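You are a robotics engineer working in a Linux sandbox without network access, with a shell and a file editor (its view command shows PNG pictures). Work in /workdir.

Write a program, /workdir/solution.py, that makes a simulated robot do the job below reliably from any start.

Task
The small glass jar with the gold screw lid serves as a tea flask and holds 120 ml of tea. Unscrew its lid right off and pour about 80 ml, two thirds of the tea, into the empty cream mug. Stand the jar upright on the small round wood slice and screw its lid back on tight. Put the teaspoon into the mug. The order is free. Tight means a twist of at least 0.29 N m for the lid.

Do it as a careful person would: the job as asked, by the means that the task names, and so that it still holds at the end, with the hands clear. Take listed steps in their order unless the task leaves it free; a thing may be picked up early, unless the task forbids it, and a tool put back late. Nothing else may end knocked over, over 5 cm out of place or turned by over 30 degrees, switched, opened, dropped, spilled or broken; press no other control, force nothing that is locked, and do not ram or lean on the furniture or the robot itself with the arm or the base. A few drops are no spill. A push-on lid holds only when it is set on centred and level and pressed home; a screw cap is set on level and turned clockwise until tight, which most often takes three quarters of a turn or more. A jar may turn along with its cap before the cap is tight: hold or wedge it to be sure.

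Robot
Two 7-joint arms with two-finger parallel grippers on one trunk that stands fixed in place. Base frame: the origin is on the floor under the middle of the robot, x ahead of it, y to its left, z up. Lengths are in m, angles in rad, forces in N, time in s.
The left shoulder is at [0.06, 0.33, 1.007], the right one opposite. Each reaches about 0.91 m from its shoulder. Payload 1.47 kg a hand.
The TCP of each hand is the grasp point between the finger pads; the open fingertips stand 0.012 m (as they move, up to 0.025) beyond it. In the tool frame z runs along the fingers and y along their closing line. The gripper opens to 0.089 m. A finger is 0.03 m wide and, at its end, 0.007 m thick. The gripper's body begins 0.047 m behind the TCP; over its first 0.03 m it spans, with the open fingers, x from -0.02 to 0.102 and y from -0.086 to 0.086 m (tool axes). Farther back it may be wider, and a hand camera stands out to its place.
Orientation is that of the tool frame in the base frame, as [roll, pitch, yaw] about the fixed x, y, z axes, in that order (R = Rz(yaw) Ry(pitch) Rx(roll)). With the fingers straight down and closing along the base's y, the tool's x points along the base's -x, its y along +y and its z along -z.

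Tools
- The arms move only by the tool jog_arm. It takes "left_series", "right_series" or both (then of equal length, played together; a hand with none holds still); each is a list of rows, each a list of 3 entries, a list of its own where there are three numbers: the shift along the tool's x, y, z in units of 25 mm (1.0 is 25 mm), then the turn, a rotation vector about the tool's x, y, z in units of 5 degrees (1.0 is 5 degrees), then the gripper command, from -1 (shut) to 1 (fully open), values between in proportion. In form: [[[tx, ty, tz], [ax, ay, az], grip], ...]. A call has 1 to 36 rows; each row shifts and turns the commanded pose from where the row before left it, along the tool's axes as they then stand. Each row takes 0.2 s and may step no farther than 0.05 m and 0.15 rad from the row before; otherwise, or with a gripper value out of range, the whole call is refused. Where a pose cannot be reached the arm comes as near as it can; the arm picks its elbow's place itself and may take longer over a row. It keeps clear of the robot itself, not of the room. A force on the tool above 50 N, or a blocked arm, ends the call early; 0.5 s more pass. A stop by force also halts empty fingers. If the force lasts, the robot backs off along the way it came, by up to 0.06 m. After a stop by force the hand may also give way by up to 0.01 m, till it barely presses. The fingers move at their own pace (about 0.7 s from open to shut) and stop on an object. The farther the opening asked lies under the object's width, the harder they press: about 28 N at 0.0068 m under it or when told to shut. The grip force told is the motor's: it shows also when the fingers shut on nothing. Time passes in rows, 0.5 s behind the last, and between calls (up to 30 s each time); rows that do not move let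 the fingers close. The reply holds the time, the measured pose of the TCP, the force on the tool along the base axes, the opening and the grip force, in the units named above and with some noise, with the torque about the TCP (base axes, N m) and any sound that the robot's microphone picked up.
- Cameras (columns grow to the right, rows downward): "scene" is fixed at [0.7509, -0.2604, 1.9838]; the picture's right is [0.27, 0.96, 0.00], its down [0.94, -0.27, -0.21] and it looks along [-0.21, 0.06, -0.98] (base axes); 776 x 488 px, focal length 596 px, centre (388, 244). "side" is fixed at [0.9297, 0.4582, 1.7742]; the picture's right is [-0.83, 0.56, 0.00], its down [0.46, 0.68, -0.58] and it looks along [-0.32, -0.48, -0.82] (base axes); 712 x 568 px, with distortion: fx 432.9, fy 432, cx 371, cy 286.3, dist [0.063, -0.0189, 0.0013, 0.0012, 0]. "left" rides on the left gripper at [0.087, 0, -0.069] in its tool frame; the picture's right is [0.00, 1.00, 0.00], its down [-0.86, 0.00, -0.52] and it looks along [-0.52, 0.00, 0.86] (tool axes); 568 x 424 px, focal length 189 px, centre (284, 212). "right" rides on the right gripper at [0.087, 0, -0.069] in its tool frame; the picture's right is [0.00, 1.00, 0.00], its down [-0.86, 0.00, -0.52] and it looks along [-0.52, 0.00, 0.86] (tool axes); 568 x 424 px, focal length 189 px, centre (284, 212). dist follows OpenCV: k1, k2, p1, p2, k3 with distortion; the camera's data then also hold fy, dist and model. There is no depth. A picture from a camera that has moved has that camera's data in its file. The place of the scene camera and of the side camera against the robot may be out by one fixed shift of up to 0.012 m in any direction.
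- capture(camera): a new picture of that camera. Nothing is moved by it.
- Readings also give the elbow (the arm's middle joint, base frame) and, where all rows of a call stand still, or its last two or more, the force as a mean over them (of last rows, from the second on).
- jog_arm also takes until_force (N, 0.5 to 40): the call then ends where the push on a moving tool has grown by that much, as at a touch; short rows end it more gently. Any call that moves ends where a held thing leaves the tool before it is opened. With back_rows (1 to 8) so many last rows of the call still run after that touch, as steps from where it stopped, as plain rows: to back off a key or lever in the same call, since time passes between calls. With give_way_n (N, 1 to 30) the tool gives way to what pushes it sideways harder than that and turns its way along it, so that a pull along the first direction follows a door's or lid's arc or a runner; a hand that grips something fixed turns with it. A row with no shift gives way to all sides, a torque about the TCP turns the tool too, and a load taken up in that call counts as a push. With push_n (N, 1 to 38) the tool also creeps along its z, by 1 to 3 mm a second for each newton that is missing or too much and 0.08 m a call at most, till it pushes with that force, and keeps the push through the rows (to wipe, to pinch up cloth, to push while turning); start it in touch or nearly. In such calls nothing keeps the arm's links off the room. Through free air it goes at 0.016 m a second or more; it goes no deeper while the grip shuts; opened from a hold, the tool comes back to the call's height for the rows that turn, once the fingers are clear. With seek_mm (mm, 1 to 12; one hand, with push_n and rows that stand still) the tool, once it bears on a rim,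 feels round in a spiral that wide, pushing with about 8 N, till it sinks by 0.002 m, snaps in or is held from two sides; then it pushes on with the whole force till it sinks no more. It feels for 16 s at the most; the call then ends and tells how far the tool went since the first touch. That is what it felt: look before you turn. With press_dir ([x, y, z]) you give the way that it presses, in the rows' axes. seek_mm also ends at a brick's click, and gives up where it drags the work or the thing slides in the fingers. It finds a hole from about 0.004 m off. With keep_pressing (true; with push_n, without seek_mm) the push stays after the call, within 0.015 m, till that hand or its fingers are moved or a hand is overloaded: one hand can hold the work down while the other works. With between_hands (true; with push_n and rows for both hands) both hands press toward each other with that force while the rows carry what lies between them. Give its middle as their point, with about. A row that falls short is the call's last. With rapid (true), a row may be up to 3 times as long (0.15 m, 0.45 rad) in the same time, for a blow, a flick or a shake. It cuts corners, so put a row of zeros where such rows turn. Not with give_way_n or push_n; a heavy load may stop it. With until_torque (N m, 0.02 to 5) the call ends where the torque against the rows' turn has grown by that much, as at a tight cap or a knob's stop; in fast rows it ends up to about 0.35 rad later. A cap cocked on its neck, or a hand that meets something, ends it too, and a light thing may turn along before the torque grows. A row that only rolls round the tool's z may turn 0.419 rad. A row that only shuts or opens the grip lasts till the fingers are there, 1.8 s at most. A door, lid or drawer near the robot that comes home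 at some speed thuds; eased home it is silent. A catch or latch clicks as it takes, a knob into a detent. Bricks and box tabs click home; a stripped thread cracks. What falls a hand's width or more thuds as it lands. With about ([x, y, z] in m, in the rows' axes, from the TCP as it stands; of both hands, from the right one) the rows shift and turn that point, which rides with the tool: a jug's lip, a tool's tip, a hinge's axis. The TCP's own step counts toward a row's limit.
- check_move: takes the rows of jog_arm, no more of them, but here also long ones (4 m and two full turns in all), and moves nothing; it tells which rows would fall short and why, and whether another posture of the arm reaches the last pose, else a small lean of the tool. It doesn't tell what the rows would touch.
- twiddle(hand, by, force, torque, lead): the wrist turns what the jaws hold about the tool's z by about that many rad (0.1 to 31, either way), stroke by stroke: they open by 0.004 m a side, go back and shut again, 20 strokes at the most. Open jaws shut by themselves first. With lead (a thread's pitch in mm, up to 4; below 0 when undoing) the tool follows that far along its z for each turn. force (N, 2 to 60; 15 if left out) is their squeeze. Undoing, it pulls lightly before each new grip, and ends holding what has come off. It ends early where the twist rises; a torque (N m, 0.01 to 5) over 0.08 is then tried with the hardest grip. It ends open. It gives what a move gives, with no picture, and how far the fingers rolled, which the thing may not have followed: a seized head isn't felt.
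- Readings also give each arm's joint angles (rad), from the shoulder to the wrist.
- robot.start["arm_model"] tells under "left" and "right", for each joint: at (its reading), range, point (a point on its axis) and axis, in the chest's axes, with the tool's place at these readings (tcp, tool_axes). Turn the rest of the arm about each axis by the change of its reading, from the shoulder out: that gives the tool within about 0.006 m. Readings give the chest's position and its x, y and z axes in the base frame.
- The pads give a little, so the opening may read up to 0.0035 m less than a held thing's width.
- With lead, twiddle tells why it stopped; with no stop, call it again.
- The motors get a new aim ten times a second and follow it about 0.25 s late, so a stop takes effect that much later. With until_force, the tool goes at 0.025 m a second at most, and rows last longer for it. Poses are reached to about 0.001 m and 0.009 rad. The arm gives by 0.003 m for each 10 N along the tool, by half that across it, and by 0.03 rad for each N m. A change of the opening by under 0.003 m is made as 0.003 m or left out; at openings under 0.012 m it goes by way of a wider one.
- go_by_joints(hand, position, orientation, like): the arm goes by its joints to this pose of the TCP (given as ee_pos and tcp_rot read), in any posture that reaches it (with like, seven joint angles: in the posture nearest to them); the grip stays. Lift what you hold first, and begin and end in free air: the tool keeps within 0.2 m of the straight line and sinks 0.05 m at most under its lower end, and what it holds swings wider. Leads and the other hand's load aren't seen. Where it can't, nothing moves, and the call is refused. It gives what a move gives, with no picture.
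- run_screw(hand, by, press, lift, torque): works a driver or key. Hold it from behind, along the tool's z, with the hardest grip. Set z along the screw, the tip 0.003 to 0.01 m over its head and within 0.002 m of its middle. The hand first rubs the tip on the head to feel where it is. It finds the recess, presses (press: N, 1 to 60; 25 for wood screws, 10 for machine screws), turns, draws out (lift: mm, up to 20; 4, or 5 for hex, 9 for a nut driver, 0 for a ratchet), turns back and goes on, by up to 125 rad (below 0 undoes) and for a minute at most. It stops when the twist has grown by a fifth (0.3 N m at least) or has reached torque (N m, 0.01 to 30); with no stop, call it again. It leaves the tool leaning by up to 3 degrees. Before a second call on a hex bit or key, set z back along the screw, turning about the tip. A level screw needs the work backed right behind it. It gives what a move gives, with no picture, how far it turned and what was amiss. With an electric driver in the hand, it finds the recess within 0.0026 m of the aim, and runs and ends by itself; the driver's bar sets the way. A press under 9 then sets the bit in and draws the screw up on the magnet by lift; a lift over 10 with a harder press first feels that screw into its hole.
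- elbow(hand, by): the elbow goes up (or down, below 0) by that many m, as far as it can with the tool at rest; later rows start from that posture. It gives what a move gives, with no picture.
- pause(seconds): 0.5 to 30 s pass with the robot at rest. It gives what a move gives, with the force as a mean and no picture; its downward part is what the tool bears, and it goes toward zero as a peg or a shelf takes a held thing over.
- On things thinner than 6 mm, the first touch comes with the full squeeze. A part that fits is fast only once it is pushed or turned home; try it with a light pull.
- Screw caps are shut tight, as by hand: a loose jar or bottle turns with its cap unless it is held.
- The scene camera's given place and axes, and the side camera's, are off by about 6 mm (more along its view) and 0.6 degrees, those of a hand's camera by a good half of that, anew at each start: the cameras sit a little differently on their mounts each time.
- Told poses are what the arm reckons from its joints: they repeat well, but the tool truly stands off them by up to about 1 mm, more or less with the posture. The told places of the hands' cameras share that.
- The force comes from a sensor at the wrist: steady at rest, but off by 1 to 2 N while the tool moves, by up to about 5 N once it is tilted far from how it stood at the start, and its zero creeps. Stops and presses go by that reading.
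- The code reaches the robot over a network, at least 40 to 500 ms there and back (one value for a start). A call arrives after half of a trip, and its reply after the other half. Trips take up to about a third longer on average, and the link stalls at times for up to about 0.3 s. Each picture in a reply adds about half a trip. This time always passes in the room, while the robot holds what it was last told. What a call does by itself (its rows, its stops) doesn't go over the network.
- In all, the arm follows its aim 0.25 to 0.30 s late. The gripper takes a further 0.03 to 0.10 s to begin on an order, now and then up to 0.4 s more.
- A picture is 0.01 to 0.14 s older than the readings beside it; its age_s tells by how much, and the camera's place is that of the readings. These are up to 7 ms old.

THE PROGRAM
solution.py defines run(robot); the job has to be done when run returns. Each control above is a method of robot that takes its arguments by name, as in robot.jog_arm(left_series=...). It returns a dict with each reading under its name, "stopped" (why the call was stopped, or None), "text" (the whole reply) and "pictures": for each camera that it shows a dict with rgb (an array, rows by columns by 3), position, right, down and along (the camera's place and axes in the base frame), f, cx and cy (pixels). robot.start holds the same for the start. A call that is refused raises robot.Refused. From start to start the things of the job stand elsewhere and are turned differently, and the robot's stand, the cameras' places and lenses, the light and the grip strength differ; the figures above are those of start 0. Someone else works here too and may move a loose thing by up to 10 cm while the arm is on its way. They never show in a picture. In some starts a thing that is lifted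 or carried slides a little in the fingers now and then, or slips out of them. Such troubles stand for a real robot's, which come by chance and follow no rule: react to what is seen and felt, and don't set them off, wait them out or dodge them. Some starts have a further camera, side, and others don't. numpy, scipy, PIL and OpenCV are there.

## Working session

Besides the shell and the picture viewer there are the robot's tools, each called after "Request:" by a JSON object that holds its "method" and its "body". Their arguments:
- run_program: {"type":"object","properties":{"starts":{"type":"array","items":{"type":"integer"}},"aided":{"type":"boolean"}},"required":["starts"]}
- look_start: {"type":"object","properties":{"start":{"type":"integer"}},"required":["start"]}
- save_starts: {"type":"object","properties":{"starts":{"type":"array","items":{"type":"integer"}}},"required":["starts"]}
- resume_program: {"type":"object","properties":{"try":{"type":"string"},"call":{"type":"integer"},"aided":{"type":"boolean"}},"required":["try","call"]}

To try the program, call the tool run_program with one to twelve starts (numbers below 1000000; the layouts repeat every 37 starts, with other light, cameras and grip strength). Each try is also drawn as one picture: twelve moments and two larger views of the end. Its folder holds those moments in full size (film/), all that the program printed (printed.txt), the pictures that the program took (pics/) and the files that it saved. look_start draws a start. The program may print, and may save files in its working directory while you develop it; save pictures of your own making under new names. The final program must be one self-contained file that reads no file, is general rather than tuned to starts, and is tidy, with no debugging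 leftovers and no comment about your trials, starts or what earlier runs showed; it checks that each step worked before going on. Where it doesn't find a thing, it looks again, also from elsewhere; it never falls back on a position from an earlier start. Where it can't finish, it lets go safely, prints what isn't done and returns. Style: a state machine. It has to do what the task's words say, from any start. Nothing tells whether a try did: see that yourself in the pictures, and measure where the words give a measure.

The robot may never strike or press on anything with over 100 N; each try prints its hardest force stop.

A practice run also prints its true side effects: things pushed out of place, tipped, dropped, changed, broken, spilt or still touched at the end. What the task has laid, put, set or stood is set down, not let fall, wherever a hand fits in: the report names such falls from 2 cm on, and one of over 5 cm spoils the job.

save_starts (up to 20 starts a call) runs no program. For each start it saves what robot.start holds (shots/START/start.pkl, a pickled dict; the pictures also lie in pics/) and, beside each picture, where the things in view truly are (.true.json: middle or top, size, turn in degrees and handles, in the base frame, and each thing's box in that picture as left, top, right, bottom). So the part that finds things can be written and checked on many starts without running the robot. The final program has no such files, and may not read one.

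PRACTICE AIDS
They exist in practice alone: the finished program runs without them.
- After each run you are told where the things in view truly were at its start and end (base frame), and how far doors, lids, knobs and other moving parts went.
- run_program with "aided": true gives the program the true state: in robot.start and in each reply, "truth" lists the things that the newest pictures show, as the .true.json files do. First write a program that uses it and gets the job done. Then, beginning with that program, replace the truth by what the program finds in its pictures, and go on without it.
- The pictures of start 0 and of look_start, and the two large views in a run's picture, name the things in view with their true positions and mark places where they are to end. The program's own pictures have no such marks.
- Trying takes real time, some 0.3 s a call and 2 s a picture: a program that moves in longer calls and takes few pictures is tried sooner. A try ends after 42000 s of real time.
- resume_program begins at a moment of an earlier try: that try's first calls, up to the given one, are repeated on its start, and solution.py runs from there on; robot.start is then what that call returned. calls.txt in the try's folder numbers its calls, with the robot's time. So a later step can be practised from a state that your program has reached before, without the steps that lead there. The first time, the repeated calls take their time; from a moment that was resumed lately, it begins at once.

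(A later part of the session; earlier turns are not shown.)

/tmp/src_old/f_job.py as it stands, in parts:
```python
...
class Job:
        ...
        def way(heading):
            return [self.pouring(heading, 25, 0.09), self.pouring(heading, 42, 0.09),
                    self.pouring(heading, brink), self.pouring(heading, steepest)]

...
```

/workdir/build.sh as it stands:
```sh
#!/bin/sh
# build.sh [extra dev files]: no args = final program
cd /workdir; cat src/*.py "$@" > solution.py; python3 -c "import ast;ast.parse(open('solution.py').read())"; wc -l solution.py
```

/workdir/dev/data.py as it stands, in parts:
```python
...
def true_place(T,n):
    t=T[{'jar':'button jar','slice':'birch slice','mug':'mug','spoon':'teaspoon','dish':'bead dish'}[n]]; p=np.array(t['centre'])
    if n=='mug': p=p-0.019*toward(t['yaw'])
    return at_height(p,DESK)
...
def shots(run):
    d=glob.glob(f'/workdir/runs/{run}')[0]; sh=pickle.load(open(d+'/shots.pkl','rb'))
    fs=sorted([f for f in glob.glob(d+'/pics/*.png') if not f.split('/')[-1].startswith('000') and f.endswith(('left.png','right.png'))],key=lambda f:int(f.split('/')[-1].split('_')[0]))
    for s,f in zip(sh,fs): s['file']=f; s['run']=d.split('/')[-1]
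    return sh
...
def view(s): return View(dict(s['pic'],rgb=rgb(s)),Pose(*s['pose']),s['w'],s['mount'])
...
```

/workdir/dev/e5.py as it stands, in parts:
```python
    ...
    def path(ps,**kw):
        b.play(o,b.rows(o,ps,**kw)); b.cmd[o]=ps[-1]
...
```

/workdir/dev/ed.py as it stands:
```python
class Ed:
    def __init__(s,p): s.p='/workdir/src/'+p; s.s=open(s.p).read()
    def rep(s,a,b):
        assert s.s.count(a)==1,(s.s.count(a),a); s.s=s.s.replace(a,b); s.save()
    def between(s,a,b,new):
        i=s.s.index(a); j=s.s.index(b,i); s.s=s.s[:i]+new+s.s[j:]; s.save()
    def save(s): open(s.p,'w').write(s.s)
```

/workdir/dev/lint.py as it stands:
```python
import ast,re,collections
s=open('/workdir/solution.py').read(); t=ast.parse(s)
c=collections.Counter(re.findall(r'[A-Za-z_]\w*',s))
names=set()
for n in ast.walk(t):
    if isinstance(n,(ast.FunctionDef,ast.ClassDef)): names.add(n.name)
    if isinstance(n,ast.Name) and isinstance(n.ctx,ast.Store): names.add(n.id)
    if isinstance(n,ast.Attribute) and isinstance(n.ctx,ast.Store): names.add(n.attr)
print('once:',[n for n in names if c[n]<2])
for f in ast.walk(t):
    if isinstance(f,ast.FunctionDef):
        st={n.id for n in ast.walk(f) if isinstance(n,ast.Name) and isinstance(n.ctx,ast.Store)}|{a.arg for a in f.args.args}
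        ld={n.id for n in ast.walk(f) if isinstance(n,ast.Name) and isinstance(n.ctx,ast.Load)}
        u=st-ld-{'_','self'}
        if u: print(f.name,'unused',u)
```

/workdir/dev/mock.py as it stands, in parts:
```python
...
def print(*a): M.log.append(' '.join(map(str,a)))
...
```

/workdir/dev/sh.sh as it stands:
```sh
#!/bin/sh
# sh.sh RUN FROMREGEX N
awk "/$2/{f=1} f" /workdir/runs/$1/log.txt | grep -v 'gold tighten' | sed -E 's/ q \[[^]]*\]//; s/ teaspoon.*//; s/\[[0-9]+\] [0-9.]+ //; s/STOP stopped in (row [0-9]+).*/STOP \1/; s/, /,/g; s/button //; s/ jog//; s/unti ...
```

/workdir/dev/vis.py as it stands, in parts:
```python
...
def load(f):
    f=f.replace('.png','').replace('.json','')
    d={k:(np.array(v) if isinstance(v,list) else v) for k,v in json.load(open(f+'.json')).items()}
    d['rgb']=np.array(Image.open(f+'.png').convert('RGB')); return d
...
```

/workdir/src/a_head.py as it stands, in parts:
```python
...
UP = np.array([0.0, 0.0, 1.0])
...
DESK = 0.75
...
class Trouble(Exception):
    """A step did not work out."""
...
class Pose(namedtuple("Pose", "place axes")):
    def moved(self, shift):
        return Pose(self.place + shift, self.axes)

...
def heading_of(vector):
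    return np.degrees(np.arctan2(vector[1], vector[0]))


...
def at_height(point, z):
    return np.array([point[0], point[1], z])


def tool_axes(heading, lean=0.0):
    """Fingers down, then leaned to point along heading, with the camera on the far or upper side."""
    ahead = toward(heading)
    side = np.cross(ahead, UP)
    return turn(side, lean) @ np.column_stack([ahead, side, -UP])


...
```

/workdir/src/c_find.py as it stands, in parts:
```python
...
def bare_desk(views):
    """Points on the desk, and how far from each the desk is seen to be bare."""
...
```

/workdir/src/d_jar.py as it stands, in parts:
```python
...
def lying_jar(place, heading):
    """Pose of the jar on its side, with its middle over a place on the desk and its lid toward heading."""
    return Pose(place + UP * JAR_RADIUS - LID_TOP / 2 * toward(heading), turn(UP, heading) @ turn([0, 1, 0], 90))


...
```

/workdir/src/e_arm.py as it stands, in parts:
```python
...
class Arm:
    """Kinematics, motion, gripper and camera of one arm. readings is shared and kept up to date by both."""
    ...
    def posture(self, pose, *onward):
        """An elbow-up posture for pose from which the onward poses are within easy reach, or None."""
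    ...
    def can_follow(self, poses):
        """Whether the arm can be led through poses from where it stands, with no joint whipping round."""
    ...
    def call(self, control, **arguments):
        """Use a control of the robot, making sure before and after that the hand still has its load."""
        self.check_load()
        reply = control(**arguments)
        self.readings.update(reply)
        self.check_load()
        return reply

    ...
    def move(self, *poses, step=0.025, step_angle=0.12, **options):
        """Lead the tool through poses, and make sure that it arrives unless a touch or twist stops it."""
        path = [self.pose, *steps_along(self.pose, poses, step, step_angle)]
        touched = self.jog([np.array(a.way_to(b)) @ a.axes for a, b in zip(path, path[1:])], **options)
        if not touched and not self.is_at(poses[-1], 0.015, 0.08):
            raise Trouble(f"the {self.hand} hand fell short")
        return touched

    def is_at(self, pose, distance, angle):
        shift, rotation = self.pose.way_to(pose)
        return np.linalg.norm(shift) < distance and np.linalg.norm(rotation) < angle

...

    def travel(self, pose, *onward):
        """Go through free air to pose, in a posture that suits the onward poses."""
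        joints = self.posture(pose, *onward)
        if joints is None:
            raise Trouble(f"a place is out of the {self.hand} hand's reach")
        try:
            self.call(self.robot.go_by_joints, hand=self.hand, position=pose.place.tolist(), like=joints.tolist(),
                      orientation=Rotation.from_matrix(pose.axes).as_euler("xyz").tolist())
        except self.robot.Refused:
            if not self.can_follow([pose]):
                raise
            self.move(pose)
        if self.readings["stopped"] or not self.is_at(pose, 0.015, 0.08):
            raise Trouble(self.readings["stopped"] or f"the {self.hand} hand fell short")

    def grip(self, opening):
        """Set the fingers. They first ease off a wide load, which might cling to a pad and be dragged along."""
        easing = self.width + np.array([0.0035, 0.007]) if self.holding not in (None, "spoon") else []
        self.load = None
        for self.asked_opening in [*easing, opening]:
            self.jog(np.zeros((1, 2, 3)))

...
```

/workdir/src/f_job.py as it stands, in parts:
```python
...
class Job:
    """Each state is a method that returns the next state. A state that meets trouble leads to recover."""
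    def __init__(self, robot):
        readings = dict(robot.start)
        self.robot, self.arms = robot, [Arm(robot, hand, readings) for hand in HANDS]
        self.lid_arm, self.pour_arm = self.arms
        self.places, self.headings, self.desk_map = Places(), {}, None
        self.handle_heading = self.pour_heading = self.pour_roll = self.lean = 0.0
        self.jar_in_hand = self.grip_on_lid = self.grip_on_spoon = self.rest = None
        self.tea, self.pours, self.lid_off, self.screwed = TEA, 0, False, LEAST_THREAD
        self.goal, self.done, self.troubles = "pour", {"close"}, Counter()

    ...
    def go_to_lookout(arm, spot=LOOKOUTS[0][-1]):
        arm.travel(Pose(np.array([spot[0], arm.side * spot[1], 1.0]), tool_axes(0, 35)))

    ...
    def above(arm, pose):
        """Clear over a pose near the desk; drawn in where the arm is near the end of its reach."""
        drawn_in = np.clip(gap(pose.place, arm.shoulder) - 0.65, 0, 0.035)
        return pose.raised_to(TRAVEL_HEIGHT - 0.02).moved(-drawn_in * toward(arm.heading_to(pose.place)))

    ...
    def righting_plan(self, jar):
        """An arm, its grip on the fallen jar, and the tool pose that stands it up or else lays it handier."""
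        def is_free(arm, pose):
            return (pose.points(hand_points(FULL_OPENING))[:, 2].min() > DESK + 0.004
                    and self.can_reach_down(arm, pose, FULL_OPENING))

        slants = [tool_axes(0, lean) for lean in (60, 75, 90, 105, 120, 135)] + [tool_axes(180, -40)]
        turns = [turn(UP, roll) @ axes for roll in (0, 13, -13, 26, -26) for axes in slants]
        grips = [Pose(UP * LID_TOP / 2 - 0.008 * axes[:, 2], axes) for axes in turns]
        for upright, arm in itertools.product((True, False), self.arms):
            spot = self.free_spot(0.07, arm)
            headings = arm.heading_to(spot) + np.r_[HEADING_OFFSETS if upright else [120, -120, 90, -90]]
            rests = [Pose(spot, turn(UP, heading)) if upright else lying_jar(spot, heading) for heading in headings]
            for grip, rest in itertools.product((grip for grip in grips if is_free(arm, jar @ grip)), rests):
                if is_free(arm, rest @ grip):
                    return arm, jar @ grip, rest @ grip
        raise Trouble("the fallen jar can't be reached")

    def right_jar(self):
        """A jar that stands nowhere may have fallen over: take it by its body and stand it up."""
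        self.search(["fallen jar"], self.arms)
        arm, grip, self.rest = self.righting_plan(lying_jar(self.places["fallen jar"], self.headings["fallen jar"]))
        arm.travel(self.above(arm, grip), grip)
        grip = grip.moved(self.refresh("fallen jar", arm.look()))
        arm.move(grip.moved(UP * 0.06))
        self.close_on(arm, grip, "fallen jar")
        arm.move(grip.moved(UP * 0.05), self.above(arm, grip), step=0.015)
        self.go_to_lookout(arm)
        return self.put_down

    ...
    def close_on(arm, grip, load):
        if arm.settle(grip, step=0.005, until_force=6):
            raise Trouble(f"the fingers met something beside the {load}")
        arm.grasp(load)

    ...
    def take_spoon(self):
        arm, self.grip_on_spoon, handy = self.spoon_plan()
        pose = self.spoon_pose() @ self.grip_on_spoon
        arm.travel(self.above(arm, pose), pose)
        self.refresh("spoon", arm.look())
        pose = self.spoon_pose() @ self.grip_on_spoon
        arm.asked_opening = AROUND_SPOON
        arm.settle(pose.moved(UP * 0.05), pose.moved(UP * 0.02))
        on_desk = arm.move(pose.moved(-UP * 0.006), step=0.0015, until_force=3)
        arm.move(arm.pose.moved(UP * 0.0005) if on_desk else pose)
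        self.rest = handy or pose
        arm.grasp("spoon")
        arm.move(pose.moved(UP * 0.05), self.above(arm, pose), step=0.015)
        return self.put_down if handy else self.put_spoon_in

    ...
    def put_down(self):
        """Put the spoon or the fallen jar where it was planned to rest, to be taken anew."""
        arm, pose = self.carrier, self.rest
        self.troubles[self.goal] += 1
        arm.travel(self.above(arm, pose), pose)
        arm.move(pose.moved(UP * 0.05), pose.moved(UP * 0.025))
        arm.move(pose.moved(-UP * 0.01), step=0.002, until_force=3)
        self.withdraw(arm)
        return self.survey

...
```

```bash
cd /workdir && dev/sh.sh 031_start19 'SIGHT right_jar' 16;  grep -n -B8 'fallen jar has slipped' runs/031_start19/log.txt | tail -9 | cut -c1-190
```

```text
   SIGHT right_jar fallen jar fit .62 [.681,-.349] 
200 right_jar go_ r 0  [.5958,-.3473,.96] [3.14,-.524,-.03] F [.0,.7,.4] T [-.04,.05,-.04] w .0888 .1 
201 LOOK right_jar right jar [.686,-.348,.784] t90 y153.0 lid [.667,-.383,.784] t90 y151.0
202 right_jar go_ r 0  [.5597,-.4204,.9994] [3.14,-.613,-.002] F [.0,.5,.4] T [.0,.06,-.03] w .0888 .1 
   SIGHT right_jar fallen jar fit .78 [.685,-.351] 
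203 right_jar go_ r 0  [.6826,-.3555,.9398] [-3.138,.525,-2.066] F [-.4,1.2,.1] T [-.14,-.04,-.06] w .0888 .2 
204 LOOK right_jar right jar [.686,-.348,.784] t90 y153.0 lid [.667,-.383,.784] t90 y151.0
   SIGHT right_jar fallen jar fit .61 [.683,-.356] 
205 right_jar r 4  [.6819,-.3583,.8506] [3.138,.52,-2.07] F [-.4,.8,.1] T [-.08,-.05,-.04] w .0888 .1 
206 right_jar r 13 {'force': 6} [.6809,-.359,.79] [3.14,.529,-2.067] F [-.2,1.0,.1] T [-.11,-.02,-.05] w .0888 .0 
207 right_jar r 1  [.6808,-.3589,.79] [3.142,.527,-2.067] F [-.2,1.0,.2] T [-.09,-.06,-.05] w .0677 27.6 
208 right_jar r 11  [.6805,-.36,.8603] [-3.14,.522,-2.067] F [-.1,1.0,.0] T [-.09,-.02,-.03] w .0 21.1 STOP row 6
Trouble in right_jar: the fallen jar has slipped out of the right hand
209 recover l 1  [.5598,.4198,.9995] [3.14,-.615,.0] F [.1,-.7,.0] T [.09,.02,.05] w .0888 .0 
210 recover l 1  [.5598,.4198,.9995] [3.14,-.615,.0] F [-.1,-.4,-.1] T [.06,-.02,.04] w .0888 .0 
211 recover go_ l 0  [.5598,.4198,.9995] [3.14,-.615,.0] F [-.1,-.6,-.1] T [.08,-.01,.05] w .0888 .0 
345-   SIGHT right_jar fallen jar fit 0.79 [0.683, -0.356] 
346-254 [706] 433.8 right_jar go_ r 0  [0.6813, -0.3596, 0.9401] [-3.14, 0.525, -2.093] F [-0.1, 1.3, 0.2] T [-0.14, 0.0, -0.04] w 0.0888 0.0 q [-0.18, 0.42, -0.02, 1.67, 0.62, 0.97, 1.56] 
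347-255 LOOK right_jar right button jar [0.684, -0.353, 0.784] t90 y150.0 lid [0.664, -0.388, 0.784] t90 y149.0 teaspoon [0.648, 0.163, 0.757] t0 y14.0
348-   SIGHT right_jar fallen jar fit 0.62 [0.681, -0.36] 
349-256 [709] 435.8 right_jar jog r 4  [0.6791, -0.3632, 0.8507] [3.142, 0.527, -2.095] F [-0.2, 1.1, 0.5] T [-0.13, -0.01, -0.04] w 0.0888 0.1 q [-0.2, 0.54, 0.01, 1.74, 0.7, 0.82, 1.42] 
350-257 [712] 439.1 right_jar jog r 13 {'until_force': 6} [0.6788, -0.363, 0.7909] [3.14, 0.525, -2.095] F [0.1, 1.3, 0.4] T [-0.15, 0.02, -0.03] w 0.0888 0.0 q [-0.21, 0.64, 0.04, 1.74, 0.7
351-258 [715] 440.9 right_jar jog r 1  [0.6786, -0.363, 0.791] [3.14, 0.519, -2.092] F [-0.8, 2.1, 2.8] T [-0.18, -0.01, -0.07] w 0.0665 27.8 q [-0.2, 0.64, 0.03, 1.74, 0.75, 0.72, 1.34] 
352-259 [719] 444.1 right_jar jog r 11  [0.6787, -0.364, 0.9403] [-3.141, 0.527, -2.099] F [-0.3, 1.4, 0.0] T [-0.13, -0.03, -0.06] w 0.0 21.9 q [-0.18, 0.41, -0.03, 1.67, 0.63, 0.98, 1.55] 
353:Trouble in right_jar: the fallen jar has slipped out of the right hand
```

```bash
cd /workdir && cat /tmp/cov.py; cat > /tmp/r1.py <<'E'
exec(open('/workdir/dev/data.py').read())
class R: pass
for run in ('031_start25','031_start3','031_start19'):
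    sh=shots(run); st=int(run.split('start')[1])
    fs=glob.glob(f'/workdir/shots/{st}/start.pkl') or glob.glob('/workdir/shots/0/start.pkl')
    r=R(); r.start=pickle.load(open(fs[0],'rb')); job=Job(r)
    last=max(i for i,s in enumerate(sh) if s['state']=='right_jar')
    j=max(i for i,s in enumerate(sh[:last]) if s['state']=='survey'); i=j
    while sh[i-1]['state']=='survey': i-=1
    vs=[view(s) for s in sh[i:j]]
    job.desk_map=bare_desk(vs); T=sh[last]['truth']
    for n in('mug','slice','spoon'): job.places[n]=true_place(T,n)
    job.handle_heading=T['mug']['yaw']
    c,l=np.array(T['button jar']['centre']),np.array(T['lid']['centre'])
    arm,g,rest=job.righting_plan(lying_jar(at_height(c,DESK),heading_of(l-c)))
    print(run,arm.hand,rest.place,Rotation.from_matrix(rest.axes).as_euler('xyz'),arm.posture(job.above(arm,rest),rest))
E
python3 /tmp/r1.py; for s in 25 3 19; do grep -B1 -m1 'Trouble in put_down' runs/031_start$s/log.txt | cut -c1-250; done; grep -h -m2 'put_down go_' runs/029_start4/log.txt | cut -c1-250; python3 -c "
import pickle;s=pickle.load(open('/workdir/shots/0/start.pkl','rb'));print(s['arm_model']['left']['range'])"
```

```text
exec(open('/workdir/dev/data.py').read())
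class R: start=pickle.load(open('/workdir/shots/0/start.pkl','rb'))
rng=np.random.default_rng(int(sys.argv[1]))
from collections import Counter
c=Counter()
for i in range(40):
    j=Job(R); pts=patch(WORK_CENTRE,WORK_HALF,0.005,DESK).reshape(-1,3)
    p=np.array([rng.uniform(0.6,0.86),rng.uniform(-0.45,0.45),DESK]); h=rng.uniform(0,360)
    while True:
        m=np.array([rng.uniform(0.63,0.82),rng.uniform(-0.3,0.3),DESK])
        if gap(m,p)>0.09: break
    j.places['mug']=m; j.handle_heading=rng.uniform(0,360)
    j.desk_map=(pts,np.minimum(np.minimum(pts[:,0]-0.56,0.87-pts[:,0]),gap(pts,p)-0.06))
    t=time.time()
    try:
        arm,g,r=j.righting_plan(lying_jar(p,h)); rest=r@(lying_jar(p,h).inverse()@g).inverse(); k='up' if rest.axes[2,2]>0.9 else 'lay'
        if k=='lay':
            try:
                arm,g,r=j.righting_plan(rest); rest=r@(rest.inverse()@g).inverse(); k+=' up' if rest.axes[2,2]>0.9 else ' lay'
            except Trouble: k+=' none'
    except Trouble as e: k='none'
    c[k]+=1; a=j.nearest_arm(p)
    if not k.endswith('up'): print(k,p[:2],'d %.2f rel %d mug %.2f'%(gap(p,a.shoulder),wrapped(h-a.heading_to(p)),gap(m,p)),'%.1fs'%(time.time()-t))
print(c)
031_start25 left [0.648 0.276 0.799] [ 3.142 -1.047 -0.092] [ 0.092  0.259 -0.     2.453  0.    -0.618  0.   ]
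031_start3 left [0.688 0.335 0.799] [ 3.142 -1.047  0.008] [-0.008  0.346  0.     2.313 -0.    -0.564  0.   ]
031_start19 right [ 0.638 -0.33   0.799] [ 3.142 -1.047  0.   ] [ 0.     0.23  -0.     2.499  0.    -0.634  0.   ]
197 [600] 338.8 right_jar go_ l 0  [0.5596, 0.4209, 1.0] [3.138, -0.609, -0.004] F [1.4, -0.3, -1.1] T [0.05, 0.22, 0.02] w 0.0659 27.8 q [-0.19, -0.22, 0.0, 2.43, 0.33, 0.35, -0.47] 
Trouble in put_down: it found no way there; nothing moved
241 [689] 426.3 right_jar go_ l 0  [0.56, 0.4199, 0.9993] [3.138, -0.613, 0.005] F [0.0, 0.3, -2.0] T [-0.07, 0.0, -0.03] w 0.0655 25.8 q [-0.14, -0.22, -0.04, 2.44, 0.3, 0.34, -0.43] 
Trouble in put_down: it found no way there; nothing moved
307 [823] 519.2 right_jar go_ r 0  [0.5605, -0.4199, 1.0003] [3.14, -0.607, -0.004] F [0.3, 0.6, -1.3] T [-0.02, 0.1, -0.04] w 0.0665 27.6 q [-0.17, -0.22, -0.02, 2.43, 0.29, 0.35, -0.43] 
Trouble in put_down: it found no way there; nothing moved
94 [218] 164.5 put_down go_ l 0  [0.5601, 0.4197, 1.001] [3.14, -0.613, 0.006] F [0.2, -0.6, -0.3] T [0.09, -0.01, 0.05] w 0.0872 0.2 q [-0.15, -0.22, -0.04, 2.43, 0.3, 0.35, -0.43] 
[[-3.05433, 3.05433], [-2.02458, 2.05949], [-3.05433, 3.05433], [-0.05236, 3.15905], [-3.05433, 3.05433], [-1.65806, 3.10669], [-3.05433, 3.05433]]
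```

```bash
cd /workdir && grep -h -m2 'hand_over' runs/029_start4/log.txt runs/031_start25/log.txt runs/028_start7/log.txt| sed -E 's/ F .* w / w /' | cut -c1-250; grep -h 'put_down' runs/029_start4/log.txt | sed -E 's/ F .* w / w /' | cut -c1-200;  grep -h -B1 -m1 'put_down' runs/029_start4/log.txt | sed -E 's/ F .* w / w /' | head -1; sed -n 196,204p runs/031_start25/calls.txt
```

```text
33 [55] 50.5 hand_over jog l 16  [0.6576, 0.2077, 1.0885] [-3.138, -0.782, -1.305] w 0.0573 28.2 q [-0.63, 0.33, 0.71, 1.58, 0.59, 1.13, -1.49] 
34 [57] 51.3 hand_over jog l 1  [0.6583, 0.2091, 1.0855] [3.14, -0.791, -1.299] w 0.0573 27.7 q [-0.64, 0.33, 0.71, 1.58, 0.6, 1.12, -1.5] 
33 [56] 53.1 hand_over jog r 12  [0.6786, -0.182, 1.0852] [-3.141, -0.176, 0.843] w 0.0576 27.7 q [0.03, 0.5, 0.26, 1.09, -0.02, 1.42, -0.59] 
34 [58] 54.1 hand_over jog r 1  [0.6787, -0.1819, 1.0846] [-3.14, -0.176, 0.85] w 0.0576 27.6 q [0.03, 0.5, 0.26, 1.09, -0.02, 1.42, -0.6] 
86 [197] 147.4 put_down jog l 7  [0.6483, 0.4679, 0.9398] [-3.129, -1.305, 0.445] w 0.0675 26.6 q [0.29, 0.54, -0.38, 2.36, 0.42, -0.98, 0.06] 
87 [201] 150.0 put_down jog l 6  [0.6481, 0.465, 0.8218] [3.138, -1.307, 0.461] w 0.0675 27.1 q [0.22, 0.92, -0.3, 2.22, 0.42, -1.18, 0.22] 
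88 [207] 153.9 put_down jog l 18 {'until_force': 3} [0.649, 0.4666, 0.797] [3.121, -1.313, 0.476] w 0.0675 26.9 q [0.2, 1.0, -0.29, 2.16, 0.43, -1.21, 0.24] STOP stopped in row 16 (left hand): the for
89 [209] 155.4 put_down jog l 1  [0.649, 0.4666, 0.797] [3.121, -1.313, 0.476] w 0.0712 0.1 q [0.2, 1.0, -0.29, 2.16, 0.43, -1.21, 0.24] 
90 [210] 156.3 put_down jog l 1  [0.649, 0.4666, 0.7969] [3.121, -1.313, 0.476] w 0.0739 0.1 q [0.2, 1.0, -0.29, 2.16, 0.43, -1.21, 0.24] 
91 [211] 157.4 put_down jog l 1  [0.649, 0.4666, 0.7969] [3.122, -1.313, 0.476] w 0.0872 0.1 q [0.2, 1.0, -0.29, 2.16, 0.43, -1.21, 0.24] 
92 [214] 160.9 put_down jog l 14  [0.5963, 0.4402, 0.9395] [3.12, -1.31, 0.476] w 0.0872 0.0 q [0.33, 0.44, -0.32, 2.55, 0.49, -1.09, 0.04] 
93 [215] 161.9 put_down jog l 1  [0.5964, 0.4402, 0.9396] [3.12, -1.31, 0.478] w 0.0872 0.0 q [0.33, 0.44, -0.32, 2.55, 0.49, -1.1, 0.04] 
94 [218] 164.5 put_down go_ l 0  [0.5601, 0.4197, 1.001] [3.14, -0.613, 0.006] w 0.0872 0.2 q [-0.15, -0.22, -0.04, 2.43, 0.3, 0.35, -0.43] 
85 [191] 144.2 right_jar go_ l 0  [0.5591, 0.42, 1.0006] [3.141, -0.613, 0.0] w 0.0675 26.6 q [-0.17, -0.23, -0.02, 2.44, 0.31, 0.35, -0.45] 
196 335.5 s jog_arm
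197 338.8 s go_by_joints
198 339.8 s jog_arm
199 340.7 s jog_arm
200 341.5 s go_by_joints
201 342.5 s jog_arm
202 343.4 s jog_arm
203 344.2 s go_by_joints
204 345.3 s jog_arm
```

```bash
cd /workdir && grep -h 'hand_over' runs/029_start4/log.txt | sed -n 2,4p | sed -E 's/ F .* w / w /' | cut -c1-250; echo; cat runs/02*/log.txt runs/03*/log.txt | grep -c 'hand_over go_'; cat runs/0*/log.txt | grep ' go_ ' | sed -E 's/.* q \[//; s/\].*//' | awk -F', ' '{ if ($6<0.1) print $6}' | sort -n | uniq -c | head -20; grep -h 'hand_over go_' runs/029_start1/log.txt runs/023_start7/log.txt | sed -E 's/ F .* w / w /'
```

```text
55
      1 -1.15
      1 -0.8
      1 -0.66
      2 -0.65
      1 -0.64
     21 -0.63
     54 -0.62
      1 -0.61
      1 -0.57
      2 -0.56
      1 -0.55
      2 -0.5
      1 -0.49
      1 -0.47
      3 -0.46
      2 -0.45
      5 -0.44
      5 -0.43
      3 -0.41
      1 -0.36
35 [71] 51.7 hand_over go_ l 0  [0.5875, -0.1028, 0.9761] [-3.136, -1.187, -0.693] w 0.0889 0.1 q [0.68, 0.46, 0.01, 2.12, 0.0, -0.62, -0.01] 
33 [83] 57.1 hand_over go_ l 0  [0.5878, -0.103, 0.9765] [3.135, -1.185, -0.683] w 0.0888 0.0 q [0.67, 0.46, 0.02, 2.12, 0.0, -0.62, -0.0] 
```

```bash
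cd /workdir && cat > dev/init.py <<'E'
_ai=Arm.__init__
def _init(self,robot,hand,readings):
    robot.start=dict(robot.start); robot.start.setdefault('pictures',{})
    if hand not in robot.start['pictures']: robot.start['pictures']=dict(robot.start['pictures'],**robot.r.capture(camera=hand)['pictures'])
    _ai(self,robot,hand,readings)
Arm.__init__=_init
E
cat > dev/x6.py <<'E'
def _hook(job):
    def go():
        L,R=job.arms; L.asked_opening=0; L.load='fallen jar'
        for x,y,z,lean in [(0.648,0.276,0.94,60),(0.648,0.276,0.97,60),(0.648,0.276,1.0,60),(0.648,0.276,1.05,60),(0.648,0.276,0.94,35),(0.648,0.276,1.0,35),(0.648,0.276,1.0,90),(0.72,0.276,0.94,60)]:
            pose=Pose(np.array([x,y,z]),tool_axes(-5,lean)); q=L.posture(pose)
            try:
                L.call(job.robot.go_by_joints,hand='left',position=pose.place.tolist(),like=q.tolist(),orientation=Rotation.from_matrix(pose.axes).as_euler('xyz').tolist())
                print('OK',x,y,z,lean); job.go_to_lookout(L)
            except job.robot.Refused as e: print('NO',x,y,z,lean,e)
    job.run=go
E
./build.sh dev/wrap.py dev/init.py dev/x6.py
```

```text
1653 solution.py
```

Request:
{"method": "resume_program", "body": {"try": "031_start25", "call": 197, "aided": true}}

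```text
start 25: the program crashed; ended at 340 s after 4 calls; force stops 0; side effects: button jar is still touched; picture: runs/032_start25/film.png
truly, at the start (base frame, m): button jar middle [0.765, -0.16, 0.794], turned 167.0 degrees; mug middle [0.712, 0.038, 0.797], turned -19.0 degrees; birch slice middle [0.806, 0.264, 0.754], turned -90.0 degrees; teaspoon middle [0.724, 0.398, 0.757], turned -173.0 degrees
truly, at the end (base frame, m): button jar middle [0.56, 0.421, 0.982], turned 166.0 degrees; mug middle [0.712, 0.038, 0.797], turned -19.0 degrees; birch slice middle [0.806, 0.264, 0.754], turned -90.0 degrees; teaspoon middle [0.724, 0.398, 0.757], turned -173.0 degrees; lid middle [0.577, 0.421, 1.018], turned 157.0 degrees; bead dish middle [0.705, -0.311, 0.77], turned -90.0 degrees; plywood plaque middle [0.83, 0.61, 0.752], turned -87.0 degrees
truly, parts that move: planner back cover turns from 0 (shut) to 190 (open) degrees: 184.8 at the start, 184.8 to 184.8 on the way, 184.8 at the end; planner front cover turns from -2 (shut) to 190 (open) degrees: 184.8 at the start, 184.8 to 184.8 on the way, 184.8 at the end; top left pedestal drawer slides from 0 (shut) to 393 (open) mm: 0 at the start, 0 to 0 on the way, 0 at the end; top right pedestal drawer slides from 0 (shut) to 393 (open) mm: 0 at the start, 0 to 0 on the way, 0 at the end
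Traceback (most recent call last):
  File "solution.py", line 1634, in run
    _JOB=Job(_Rob(robot)); _hook(_JOB); _JOB.run()
                                        ~~~~~~~~^^
  File "solution.py", line 1650, in go
    L.call(job.robot.go_by_joints,hand='left',position=pose.place.tolist(),like=q.tolist(),orientation=Rotation.from_matrix(pose.axes).as_euler('xyz').tolist())
                                                                                ^^^^^^^^
AttributeError: 'NoneType' object has no attribute 'tolist'
```

```bash
cd /workdir && grep -E '^(OK|NO)' runs/032_start25/log.txt; sed -i 's/; q=L.posture(pose)/; q=L.posture(pose)\n            if q is None: print("NO posture",x,y,z,lean); continue/' dev/x6.py && sed -i 's/(0.648,0.276,0.94,60),(0.648,0.276,0.97,60),(0.648,0.276,1.0,60),(0.648,0.276,1.05,60),/(0.648,0.276,1.05,75),(0.648,0.276,1.0,68),(0.648,0.276,0.94,50),/' dev/x6.py && ./build.sh dev/wrap.py dev/init.py dev/x6.py
```

```text
NO 0.648 0.276 0.94 60 it found no way there; nothing moved
NO 0.648 0.276 0.97 60 it found no way there; nothing moved
1654 solution.py
```

Request:
{"method": "resume_program", "body": {"try": "031_start25", "call": 197, "aided": true}}

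```text
start 25: the program ran to its end; ended at 362 s after 13 calls; force stops 0; side effects: button jar is still touched; picture: runs/033_start25/film.png
truly, at the start (base frame, m): button jar middle [0.765, -0.16, 0.794], turned 167.0 degrees; mug middle [0.712, 0.038, 0.797], turned -19.0 degrees; birch slice middle [0.806, 0.264, 0.754], turned -90.0 degrees; teaspoon middle [0.724, 0.398, 0.757], turned -173.0 degrees
truly, at the end (base frame, m): button jar middle [0.559, 0.42, 0.979], turned 164.0 degrees; mug middle [0.712, 0.038, 0.797], turned -19.0 degrees; birch slice middle [0.806, 0.264, 0.754], turned -90.0 degrees; teaspoon middle [0.724, 0.398, 0.757], turned -173.0 degrees; lid middle [0.572, 0.42, 1.017], turned 156.0 degrees; bead dish middle [0.705, -0.311, 0.77], turned -90.0 degrees; plywood plaque middle [0.83, 0.61, 0.752], turned -87.0 degrees
```

```bash
cd /workdir && sed -E 's/ F .* w / w /' runs/033_start25/log.txt | cut -c1-200
```

```text
NO 0.648 0.276 1.05 75 it found no way there; nothing moved
NO 0.648 0.276 1.0 68 it found no way there; nothing moved
NO posture 0.648 0.276 0.94 50
1 [11] 341.6 ? go_ l 0  [0.6475, 0.2782, 0.9401] [3.138, -0.609, -0.085] w 0.0659 28.1 q [0.09, 0.14, 0.0, 2.23, 0.01, 0.16, -0.01] 
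OK 0.648 0.276 0.94 35
2 [14] 343.1 ? go_ l 0  [0.5589, 0.4219, 1.0007] [-3.138, -0.607, -0.005] w 0.0659 28.1 q [-0.2, -0.22, 0.0, 2.43, 0.32, 0.36, -0.46] 
3 [16] 344.5 ? go_ l 0  [0.6476, 0.2766, 0.9999] [-3.141, -0.611, -0.085] w 0.0659 27.8 q [-0.12, 0.04, 0.22, 2.16, -0.03, 0.33, 0.03] 
OK 0.648 0.276 1.0 35
4 [20] 346.7 ? go_ l 0  [0.5606, 0.4195, 0.9994] [-3.14, -0.609, -0.002] w 0.0659 28.4 q [-0.2, -0.22, 0.01, 2.43, 0.32, 0.35, -0.45] 
5 [29] 351.8 ? go_ l 0  [0.6474, 0.2765, 0.9997] [-1.192, -1.571, -2.037] w 0.0659 27.5 q [1.15, 1.25, -1.37, 2.41, 0.03, -1.32, 1.19] 
OK 0.648 0.276 1.0 90
6 [35] 355.2 ? jog l 9  [0.5602, 0.4194, 1.0002] [-3.138, -0.616, -0.002] w 0.0659 27.5 q [0.86, 0.86, -1.77, 1.98, -1.7, -1.23, 1.85] 
7 [42] 359.3 ? go_ l 0  [0.7205, 0.2761, 0.9396] [3.14, -1.042, -0.085] w 0.0655 26.7 q [0.1, 0.42, -0.04, 2.18, -0.05, -0.5, 0.05] 
OK 0.72 0.276 0.94 60
8 [46] 362.0 ? go_ l 0  [0.5595, 0.4196, 0.9997] [-3.141, -0.611, 0.002] w 0.0655 27.2 q [-0.2, -0.22, 0.01, 2.43, 0.32, 0.35, -0.46] 
```

```bash
cd /workdir && grep -c "def gets_to" src/e_arm.py; python3 - <<'E'
import sys; sys.path.insert(0,'dev')
from ed import Ed
e=Ed('e_arm.py')
e.between('    def travel(self','    def grip(self','''    def gets_to(self, pose, *onward):
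        """Go through free air to pose, in a posture that suits the onward poses. Stay put if there is no way."""
        joints = self.posture(pose, *onward)
        if joints is None:
            return False
        try:
            self.call(self.robot.go_by_joints, hand=self.hand, position=pose.place.tolist(), like=joints.tolist(),
                      orientation=Rotation.from_matrix(pose.axes).as_euler("xyz").tolist())
        except self.robot.Refused:
            if not self.can_follow([pose]):
                return False
            self.move(pose)
        if self.readings["stopped"] or not self.is_at(pose, 0.015, 0.08):
            raise Trouble(self.readings["stopped"] or f"the {self.hand} hand fell short")
        return True

    def travel(self, pose, *onward):
        if not self.gets_to(pose, *onward):
            raise Trouble(f"a place is out of the {self.hand} hand's reach")

''')
e=Ed('f_job.py')
e.rep('''        self.jar_in_hand = self.grip_on_lid = self.grip_on_spoon = self.rest = None''','''        self.jar_in_hand = self.grip_on_lid = self.grip_on_spoon = self.rests = None''')
e.rep('''and the tool pose that stands it up or else lays it handier."""''','''and tool poses that stand it up or else lay it handier."""''')
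e.rep('''            for grip, rest in itertools.product((grip for grip in grips if is_free(arm, jar @ grip)), rests):
                if is_free(arm, rest @ grip):
                    return arm, jar @ grip, rest @ grip
''','''            for grip in (grip for grip in grips if is_free(arm, jar @ grip)):
                poses = [rest @ grip for rest in rests if is_free(arm, rest @ grip)]
                if poses:
                    return arm, jar @ grip, poses
''')
e.rep('''        arm, grip, self.rest = self.righting_plan(''','''        arm, grip, rests = self.righting_plan(''')
e.rep('''        arm.move(grip.moved(UP * 0.06))
        self.close_on(arm, grip, "fallen jar")''','''        self.rests = rests + [grip]
        arm.move(grip.moved(UP * 0.06))
        self.close_on(arm, grip, "fallen jar")''')
e.rep('''        self.rest = handy or pose''','''        self.rests = [handy, pose] if handy else [pose]''')
e.rep('''        """Put the spoon or the fallen jar where it was planned to rest, to be taken anew."""
        arm, pose = self.carrier, self.rest
        self.troubles[self.goal] += 1
        arm.travel(self.above(arm, pose), pose)
''','''        """Put the spoon or the fallen jar down as planned, or else back where it was, to be taken anew."""
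        arm = self.carrier
        pose = next((rest for rest in self.rests if arm.gets_to(self.above(arm, rest), rest)), None)
        if pose is None:
            raise Trouble(f"there is no way to put the {arm.load} down")
        self.troubles[self.goal] += 1
''')
E
grep -n "self.rest\b" src/*.py; sed -i 's/^    print(run,arm.hand.*/    job.arms[0].readings.update({arm.hand+"_ee_pos":[0.56,0.42*arm.side,1.0],arm.hand+"_tcp_rot":[3.1416,-0.611,0],arm.hand+"_joint angles":[-0.17,-0.22,-0.02,2.43,0.3,0.35,-0.44]}); print(run,len(rest),[int(arm.can_follow([job.above(arm,x)])) for x in rest])/' /tmp/r1.py; python3 /tmp/r1.py; sed -n 282,302p src/f_job.py
```

```text
0
031_start25 9 [0, 0, 1, 1, 1, 1, 1, 1, 1]
031_start3 9 [0, 0, 1, 0, 1, 1, 1, 1, 1]
031_start19 9 [0, 1, 0, 1, 1, 1, 1, 1, 1]
            self.share_out_hands()
            arm, onward = self.lid_arm, []
        plan, after = self.lid_grips(arm, jar, *onward), self.decide
        if plan is None:
            arm = self.nearest_arm(jar)
            plan, after = self.lid_grips(arm, jar, self.spot_for_both()), self.pass_jar_on
        if plan is None:
            raise Trouble("the jar is out of reach")
        self.lean, grip = plan[0], plan[1][0]
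        arm.travel(grip.moved(UP * LIFT), grip)
        grip = grip.moved(self.refresh("jar", arm.look()))
        arm.move(grip.moved(UP * 0.03))
        grip = grip.moved(self.refresh("jar", arm.look(), 0.012))
        arm.grip(AROUND_LID)
        arm.move(grip.moved(UP * 0.02))
        self.close_on(arm, grip, "jar")
        arm.move(grip.moved(UP * LIFT), step=0.015)
        del self.places["jar"]
        return after

    def righting_plan(self, jar):
```

```bash
cd /workdir && ./build.sh && python3 dev/lint.py; awk 'length>120' solution.py | wc -l; echo MODE=1 > /tmp/mode.py; ./build.sh dev/wrap.py dev/x5.py /tmp/mode.py
```

```text
1584 solution.py
once: ['__matmul__', '__missing__']
0
1676 solution.py
```

Request:
{"method": "run_program", "body": {"starts": [25,3,13,19], "aided": true}}

```text
start 25: the program ran to its end; ended at 496 s after 278 calls; force stops 0; side effects: none; picture: runs/034_start25/film.png
truly, at the start (base frame, m): button jar middle [0.765, -0.16, 0.794], turned 167.0 degrees; mug middle [0.712, 0.038, 0.797], turned -19.0 degrees; birch slice middle [0.806, 0.264, 0.754], turned -90.0 degrees; teaspoon middle [0.724, 0.398, 0.757], turned -173.0 degrees
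truly, at the end (base frame, m): button jar middle [0.806, 0.264, 0.802], turned -160.0 degrees; mug middle [0.712, 0.038, 0.797], turned -19.0 degrees; birch slice middle [0.806, 0.264, 0.754], turned -90.0 degrees; teaspoon middle [0.713, 0.035, 0.82], turned 152.0 degrees; bead dish middle [0.705, -0.311, 0.77], turned -90.0 degrees; lid middle [0.806, 0.264, 0.842], turned -169.0 degrees; plywood plaque middle [0.83, 0.61, 0.752], turned -87.0 degrees
truly, parts that move: planner back cover turns from 0 (shut) to 190 (open) degrees: 184.8 at the start, 184.8 to 184.8 on the way, 184.8 at the end; planner front cover turns from -2 (shut) to 190 (open) degrees: 184.8 at the start, 184.8 to 184.8 on the way, 184.8 at the end

start 3: the program ran to its end; ended at 822 s after 482 calls; force stops 0; side effects: none; picture: runs/034_start3/film.png
truly, at the start (base frame, m): button jar middle [0.804, -0.336, 0.794], turned 24.0 degrees; mug middle [0.828, -0.158, 0.797], turned 125.0 degrees; birch slice middle [0.67, -0.233, 0.754], turned -74.0 degrees; teaspoon middle [0.759, 0.122, 0.757], turned -179.0 degrees
truly, at the end (base frame, m): button jar middle [0.679, -0.229, 0.802], turned -10.0 degrees; mug middle [0.828, -0.158, 0.797], turned 125.0 degrees; birch slice middle [0.67, -0.234, 0.754], turned -73.0 degrees; teaspoon middle [0.857, -0.167, 0.82], turned -169.0 degrees; lid middle [0.679, -0.229, 0.842], turned -14.0 degrees; bead dish middle [0.755, -0.573, 0.77], turned -90.0 degrees; plywood plaque middle [0.88, 0.56, 0.752], turned -87.0 degrees
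truly, parts that move: planner back cover turns from 0 (shut) to 190 (open) degrees: 184.8 at the start, 184.8 to 184.8 on the way, 184.8 at the end; planner front cover turns from -2 (shut) to 190 (open) degrees: 184.8 at the start, 184.8 to 184.8 on the way, 184.8 at the end

start 13: the program ran to its end; ended at 456 s after 254 calls; force stops 0; side effects: none; picture: runs/034_start13/film.png
truly, at the start (base frame, m): button jar middle [0.677, 0.035, 0.794], turned 135.0 degrees; mug middle [0.768, 0.306, 0.797], turned 6.0 degrees; birch slice middle [0.8, -0.145, 0.754], turned -17.0 degrees; teaspoon middle [0.643, 0.454, 0.757], turned 164.0 degrees; lid middle [0.677, 0.035, 0.834], turned 135.0 degrees
truly, at the end (base frame, m): button jar middle [0.799, -0.143, 0.802], turned 123.0 degrees; mug middle [0.768, 0.306, 0.797], turned 6.0 degrees; birch slice middle [0.8, -0.145, 0.754], turned -17.0 degrees; teaspoon middle [0.767, 0.302, 0.818], turned 178.0 degrees; bead dish middle [0.705, -0.385, 0.77], turned -90.0 degrees; plywood plaque middle [0.83, 0.56, 0.752], turned -87.0 degrees; lid middle [0.799, -0.143, 0.842], turned -6.0 degrees; plywood gift tag middle [0.826, 0.665, 0.752], turned -109.0 degrees
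truly, parts that move: planner front cover turns from -2 (shut) to 190 (open) degrees: 184.8 at the start, 184.8 to 184.8 on the way, 184.8 at the end; planner back cover turns from 0 (shut) to 190 (open) degrees: 184.8 at the start, 184.8 to 184.8 on the way, 184.8 at the end

start 19: the program ran to its end; ended at 403 s after 244 calls; force stops 0; side effects: button jar/cap on the floor; picture: runs/034_start19/film.png
truly, at the start (base frame, m): button jar middle [0.754, -0.412, 0.794], turned 135.0 degrees; mug middle [0.691, -0.059, 0.797], turned 156.0 degrees; birch slice middle [0.707, -0.234, 0.754], turned -1.0 degrees; teaspoon middle [0.648, 0.163, 0.757], turned 14.0 degrees
truly, at the end (base frame, m): button jar middle [0.619, 0.299, 0.794], turned -138.0 degrees; mug middle [0.691, -0.059, 0.797], turned 156.0 degrees; birch slice middle [0.707, -0.234, 0.754], turned -1.0 degrees; teaspoon middle [0.723, -0.076, 0.819], turned 149.0 degrees; bead dish middle [0.705, -0.58, 0.77], turned -90.0 degrees
truly, parts that move: planner back cover turns from 0 (shut) to 190 (open) degrees: 184.8 at the start, 184.8 to 184.8 on the way, 184.8 at the end; planner front cover turns from -2 (shut) to 190 (open) degrees: 184.8 at the start, 184.8 to 184.8 on the way, 184.8 at the end
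```

```bash
cd /workdir; for s in 25 3 13 19; do echo "== $s"; grep -hE '^(Trouble|The |Not done|INJECT|NO INJ)' runs/034_start$s/log.txt | uniq -c | cut -c1-130; done; dev/sh.sh 034_start19 'unscrew' 40
```

```text
== 25
      1 The mug holds about 81 ml of the jar's 121 ml.
      1 Trouble in set_lid_on: INJECTED skew
      1 The lid is on by 270 degrees, with a twist of 0.53 N m.
      1 INJECT [0.695 0.325] 101
      1 Trouble in stand_jar: INJECTED tip
      1 The job is done.
== 3
      1 The mug holds about 77 ml of the jar's 122 ml.
      1 Trouble in set_lid_on: INJECTED skew
      1 The lid is on by 267 degrees, with a twist of 0.52 N m.
      1 INJECT [0.84 0.34] 179
      1 Trouble in stand_jar: INJECTED tip
      1 Trouble in take_jar: the jar has slipped out of the right hand
      1 The job is done.
== 13
      1 The mug holds about 77 ml of the jar's 122 ml.
      1 Trouble in set_lid_on: INJECTED skew
      1 The lid is on by 266 degrees, with a twist of 0.54 N m.
      1 INJECT [ 0.715 -0.22 ] 141
      1 Trouble in stand_jar: INJECTED tip
      1 The job is done.
== 19
      1 The mug holds about 79 ml of the jar's 121 ml.
      1 Trouble in set_lid_on: INJECTED skew
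      1 Trouble in tighten: the lid has not caught its thread
      6 Trouble in tighten: the fingers met something beside the lid
      1 Trouble in take_back: the left hand fell short
      2 Trouble in take_back: the jar is not to be seen between the hands
      1 Trouble in take_back: the left hand fell short
      4 Trouble in take_back: the jar is not to be seen between the hands
      1 Not done: screwing the lid back on tight; standing the jar on the wood slice.
38 unscrew r 1  [.6557,-.2042,1.0306] [3.134,-.176,.812] F [-.2,.2,-.1] T [-.01,-.03,.01] w .0607 .1 
39 unscrew r 1  [.6558,-.2042,1.0304] [3.134,-.176,.812] F [-.2,.2,.0] T [-.02,-.03,.0] w .0648 .1 
40 unscrew r 1  [.6558,-.2042,1.0303] [3.134,-.176,.812] F [-.3,.2,.0] T [-.02,-.04,-.01] w .0888 .1 
41 unscrew r 1  [.6557,-.2045,1.052] [3.134,-.174,.812] F [-.4,.6,-.2] T [-.09,-.06,-.02] w .0888 .1 
42 unscrew r 24  [.6603,-.1995,1.0534] [3.14,.004,-2.493] F [.1,.5,-.1] T [-.07,.02,.0] w .0888 .2 
43 LOOK unscrew left jar [.659,-.202,.975] t1 y-172.0 lid [.658,-.202,1.015] t1 y-172.0
   SIGHT gold unscrew 2 fit .63 d [-.2,-.9,1.9] [-.5,-.5] err [.7,1.5,.4]
44 unscrew l 1  [.6605,-.199,.9541] [.052,-1.476,2.37] F [-.2,.0,.3] T [.04,.02,-.01] w .066 27.4 
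45 unscrew l 1  [.6592,-.2004,.954] [.05,-1.477,2.372] F [-.5,-.3,.0] T [.0,-.01,.05] w .066 27.3 
46 unscrew r 1  [.6595,-.2005,1.0495] [3.14,-.005,-2.492] F [-.2,.3,.2] T [-.05,-.03,.0] w .0888 .0 
47 unscrew r 5 {'force': 6} [.6593,-.2008,1.0286] [3.138,.002,-2.493] F [-.2,.4,-.3] T [-.07,-.03,.0] w .0888 .0 
48 unscrew r 1  [.6601,-.2012,1.0283] [3.136,.002,-2.493] F [-.3,.3,-.1] T [-.04,-.02,.0] w .0569 27.4 
49 unscrew r 36  [.6594,-.2015,1.0327] [-3.14,.003,2.506] F [-.9,-2.1,-.1] T [-.08,-.06,-.01] w .0569 27.3 
50 unscrew r 3  [.6599,-.2015,1.0316] [-3.14,.0,2.92] F [-.5,-1.1,.1] T [-.04,-.01,.0] w .0564 27.0 
51 unscrew r 11 {'force': 7} [.66,-.2009,1.0616] [-3.138,.002,2.918] F [-.2,.3,-.4] T [-.05,-.05,.0] w .0564 26.9 
52 LOOK unscrew left jar [.658,-.202,.974] t0 y-172.0 lid [.658,-.2,1.048] t1 y141.0
   SIGHT gold unscrew 2 fit .71 d [-.8,.2,1.1] [-.5,-.1] err [1.0,2.2,.7]
   SIGHT gold unscrew 2 fit .71 d [16.7,.2,-1.6] [17.3,.0] err [.9,2.3,.7]
   SIGHT gold unscrew 2 fit .31 d [1.7,.6,-14.3] [1.7,-.5] err [3.6,.8,-15.3]
53 approach_mug r 10  [.6604,-.4401,1.0596] [3.142,.0,2.527] F [-.2,.6,-.3] T [-.09,-.04,-.01] w .0564 25.8 
54 approach_mug l 6  [.6396,-.1828,.9711] [3.131,-1.224,-.705] F [.2,-.3,-2.2] T [.06,.04,.01] w .066 27.9 
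55 approach_mug l 16  [.5779,.0142,.8953] [-3.14,-.923,-.544] F [.2,-.1,-2.4] T [.03,.03,-.01] w .0653 25.7 
56 LOOK approach_mug left jar [.588,.006,.91] t42 y-157.0 lid [.659,-.438,1.046] t0 y119.0
   SIGHT gold approach_mug 2 fit .65 d [-.6,.1,-.3] [.1,.0] err [1.6,1.2,1.0]
   SIGHT gold approach_mug 2 fit .30 d [13.7,.3,6.8] [4.0,-.0] err [8.6,-2.8,6.2]
   SIGHT gold approach_mug 2 fit .31 d [-14.4,-.2,-6.3] [-1.2,-.4] err [-1.9,3.4,-.3]
   SIGHT approach_mug mug fit .93 [.708,-.063] err [-.5,3.4]
57 pour l 9  [.6596,-.0354,.8908] [3.134,-.788,-.538] F [-.2,-.2,-2.7] T [.03,-.01,.01] w .0653 25.5 
58 pour l 1  [.661,-.0338,.8898] [-3.137,-.791,-.545] F [-.2,-.1,-2.2] T [.05,.02,.01] w .0653 26.0 
59 LOOK pour left jar [.673,-.043,.902] t50 y-153.0 lid [.659,-.438,1.046] t0 y119.0
   SIGHT gold pour 2 fit .76 d [.0,.1,-.1] [.0,.0] err [1.3,1.3,1.5]
   SIGHT gold pour 2 fit .72 d [17.9,.2,-2.8] [17.7,.0] err [1.6,1.2,1.3]
   SIGHT gold pour 2 fit .32 d [-12.9,-.4,-6.6] [-8.9,.0] err [-3.1,3.4,.5]
   SIGHT pour mug fit .22 [.582,-.201] err [-126.6,-134.5]
60 pour l 27  [.6603,-.0353,.8899] [-3.14,-.757,-.543] F [.2,.0,-1.4] T [.05,.06,-.02] w .0653 25.2 
61 pour l 5  [.5831,.0123,.8845] [3.136,-.649,-.538] F [.1,-.4,-1.8] T [.05,.03,.01] w .0653 25.7 
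62 LOOK pour left jar [.597,.003,.895] t58 y-149.0 lid [.659,-.438,1.046] t0 y119.0
   SIGHT gold pour 2 fit .68 d [-.2,-.1,.1] [.3,.1] err [.8,.6,1.2]
   SIGHT gold pour 2 fit .29 d [13.4,.3,8.7] [2.1,-.5] err [1.3,-4.4,4.7]
   SIGHT gold pour 2 fit .33 d [-13.9,.5,-5.9] [-1.3,-1.1] err [-2.0,3.8,.9]
```

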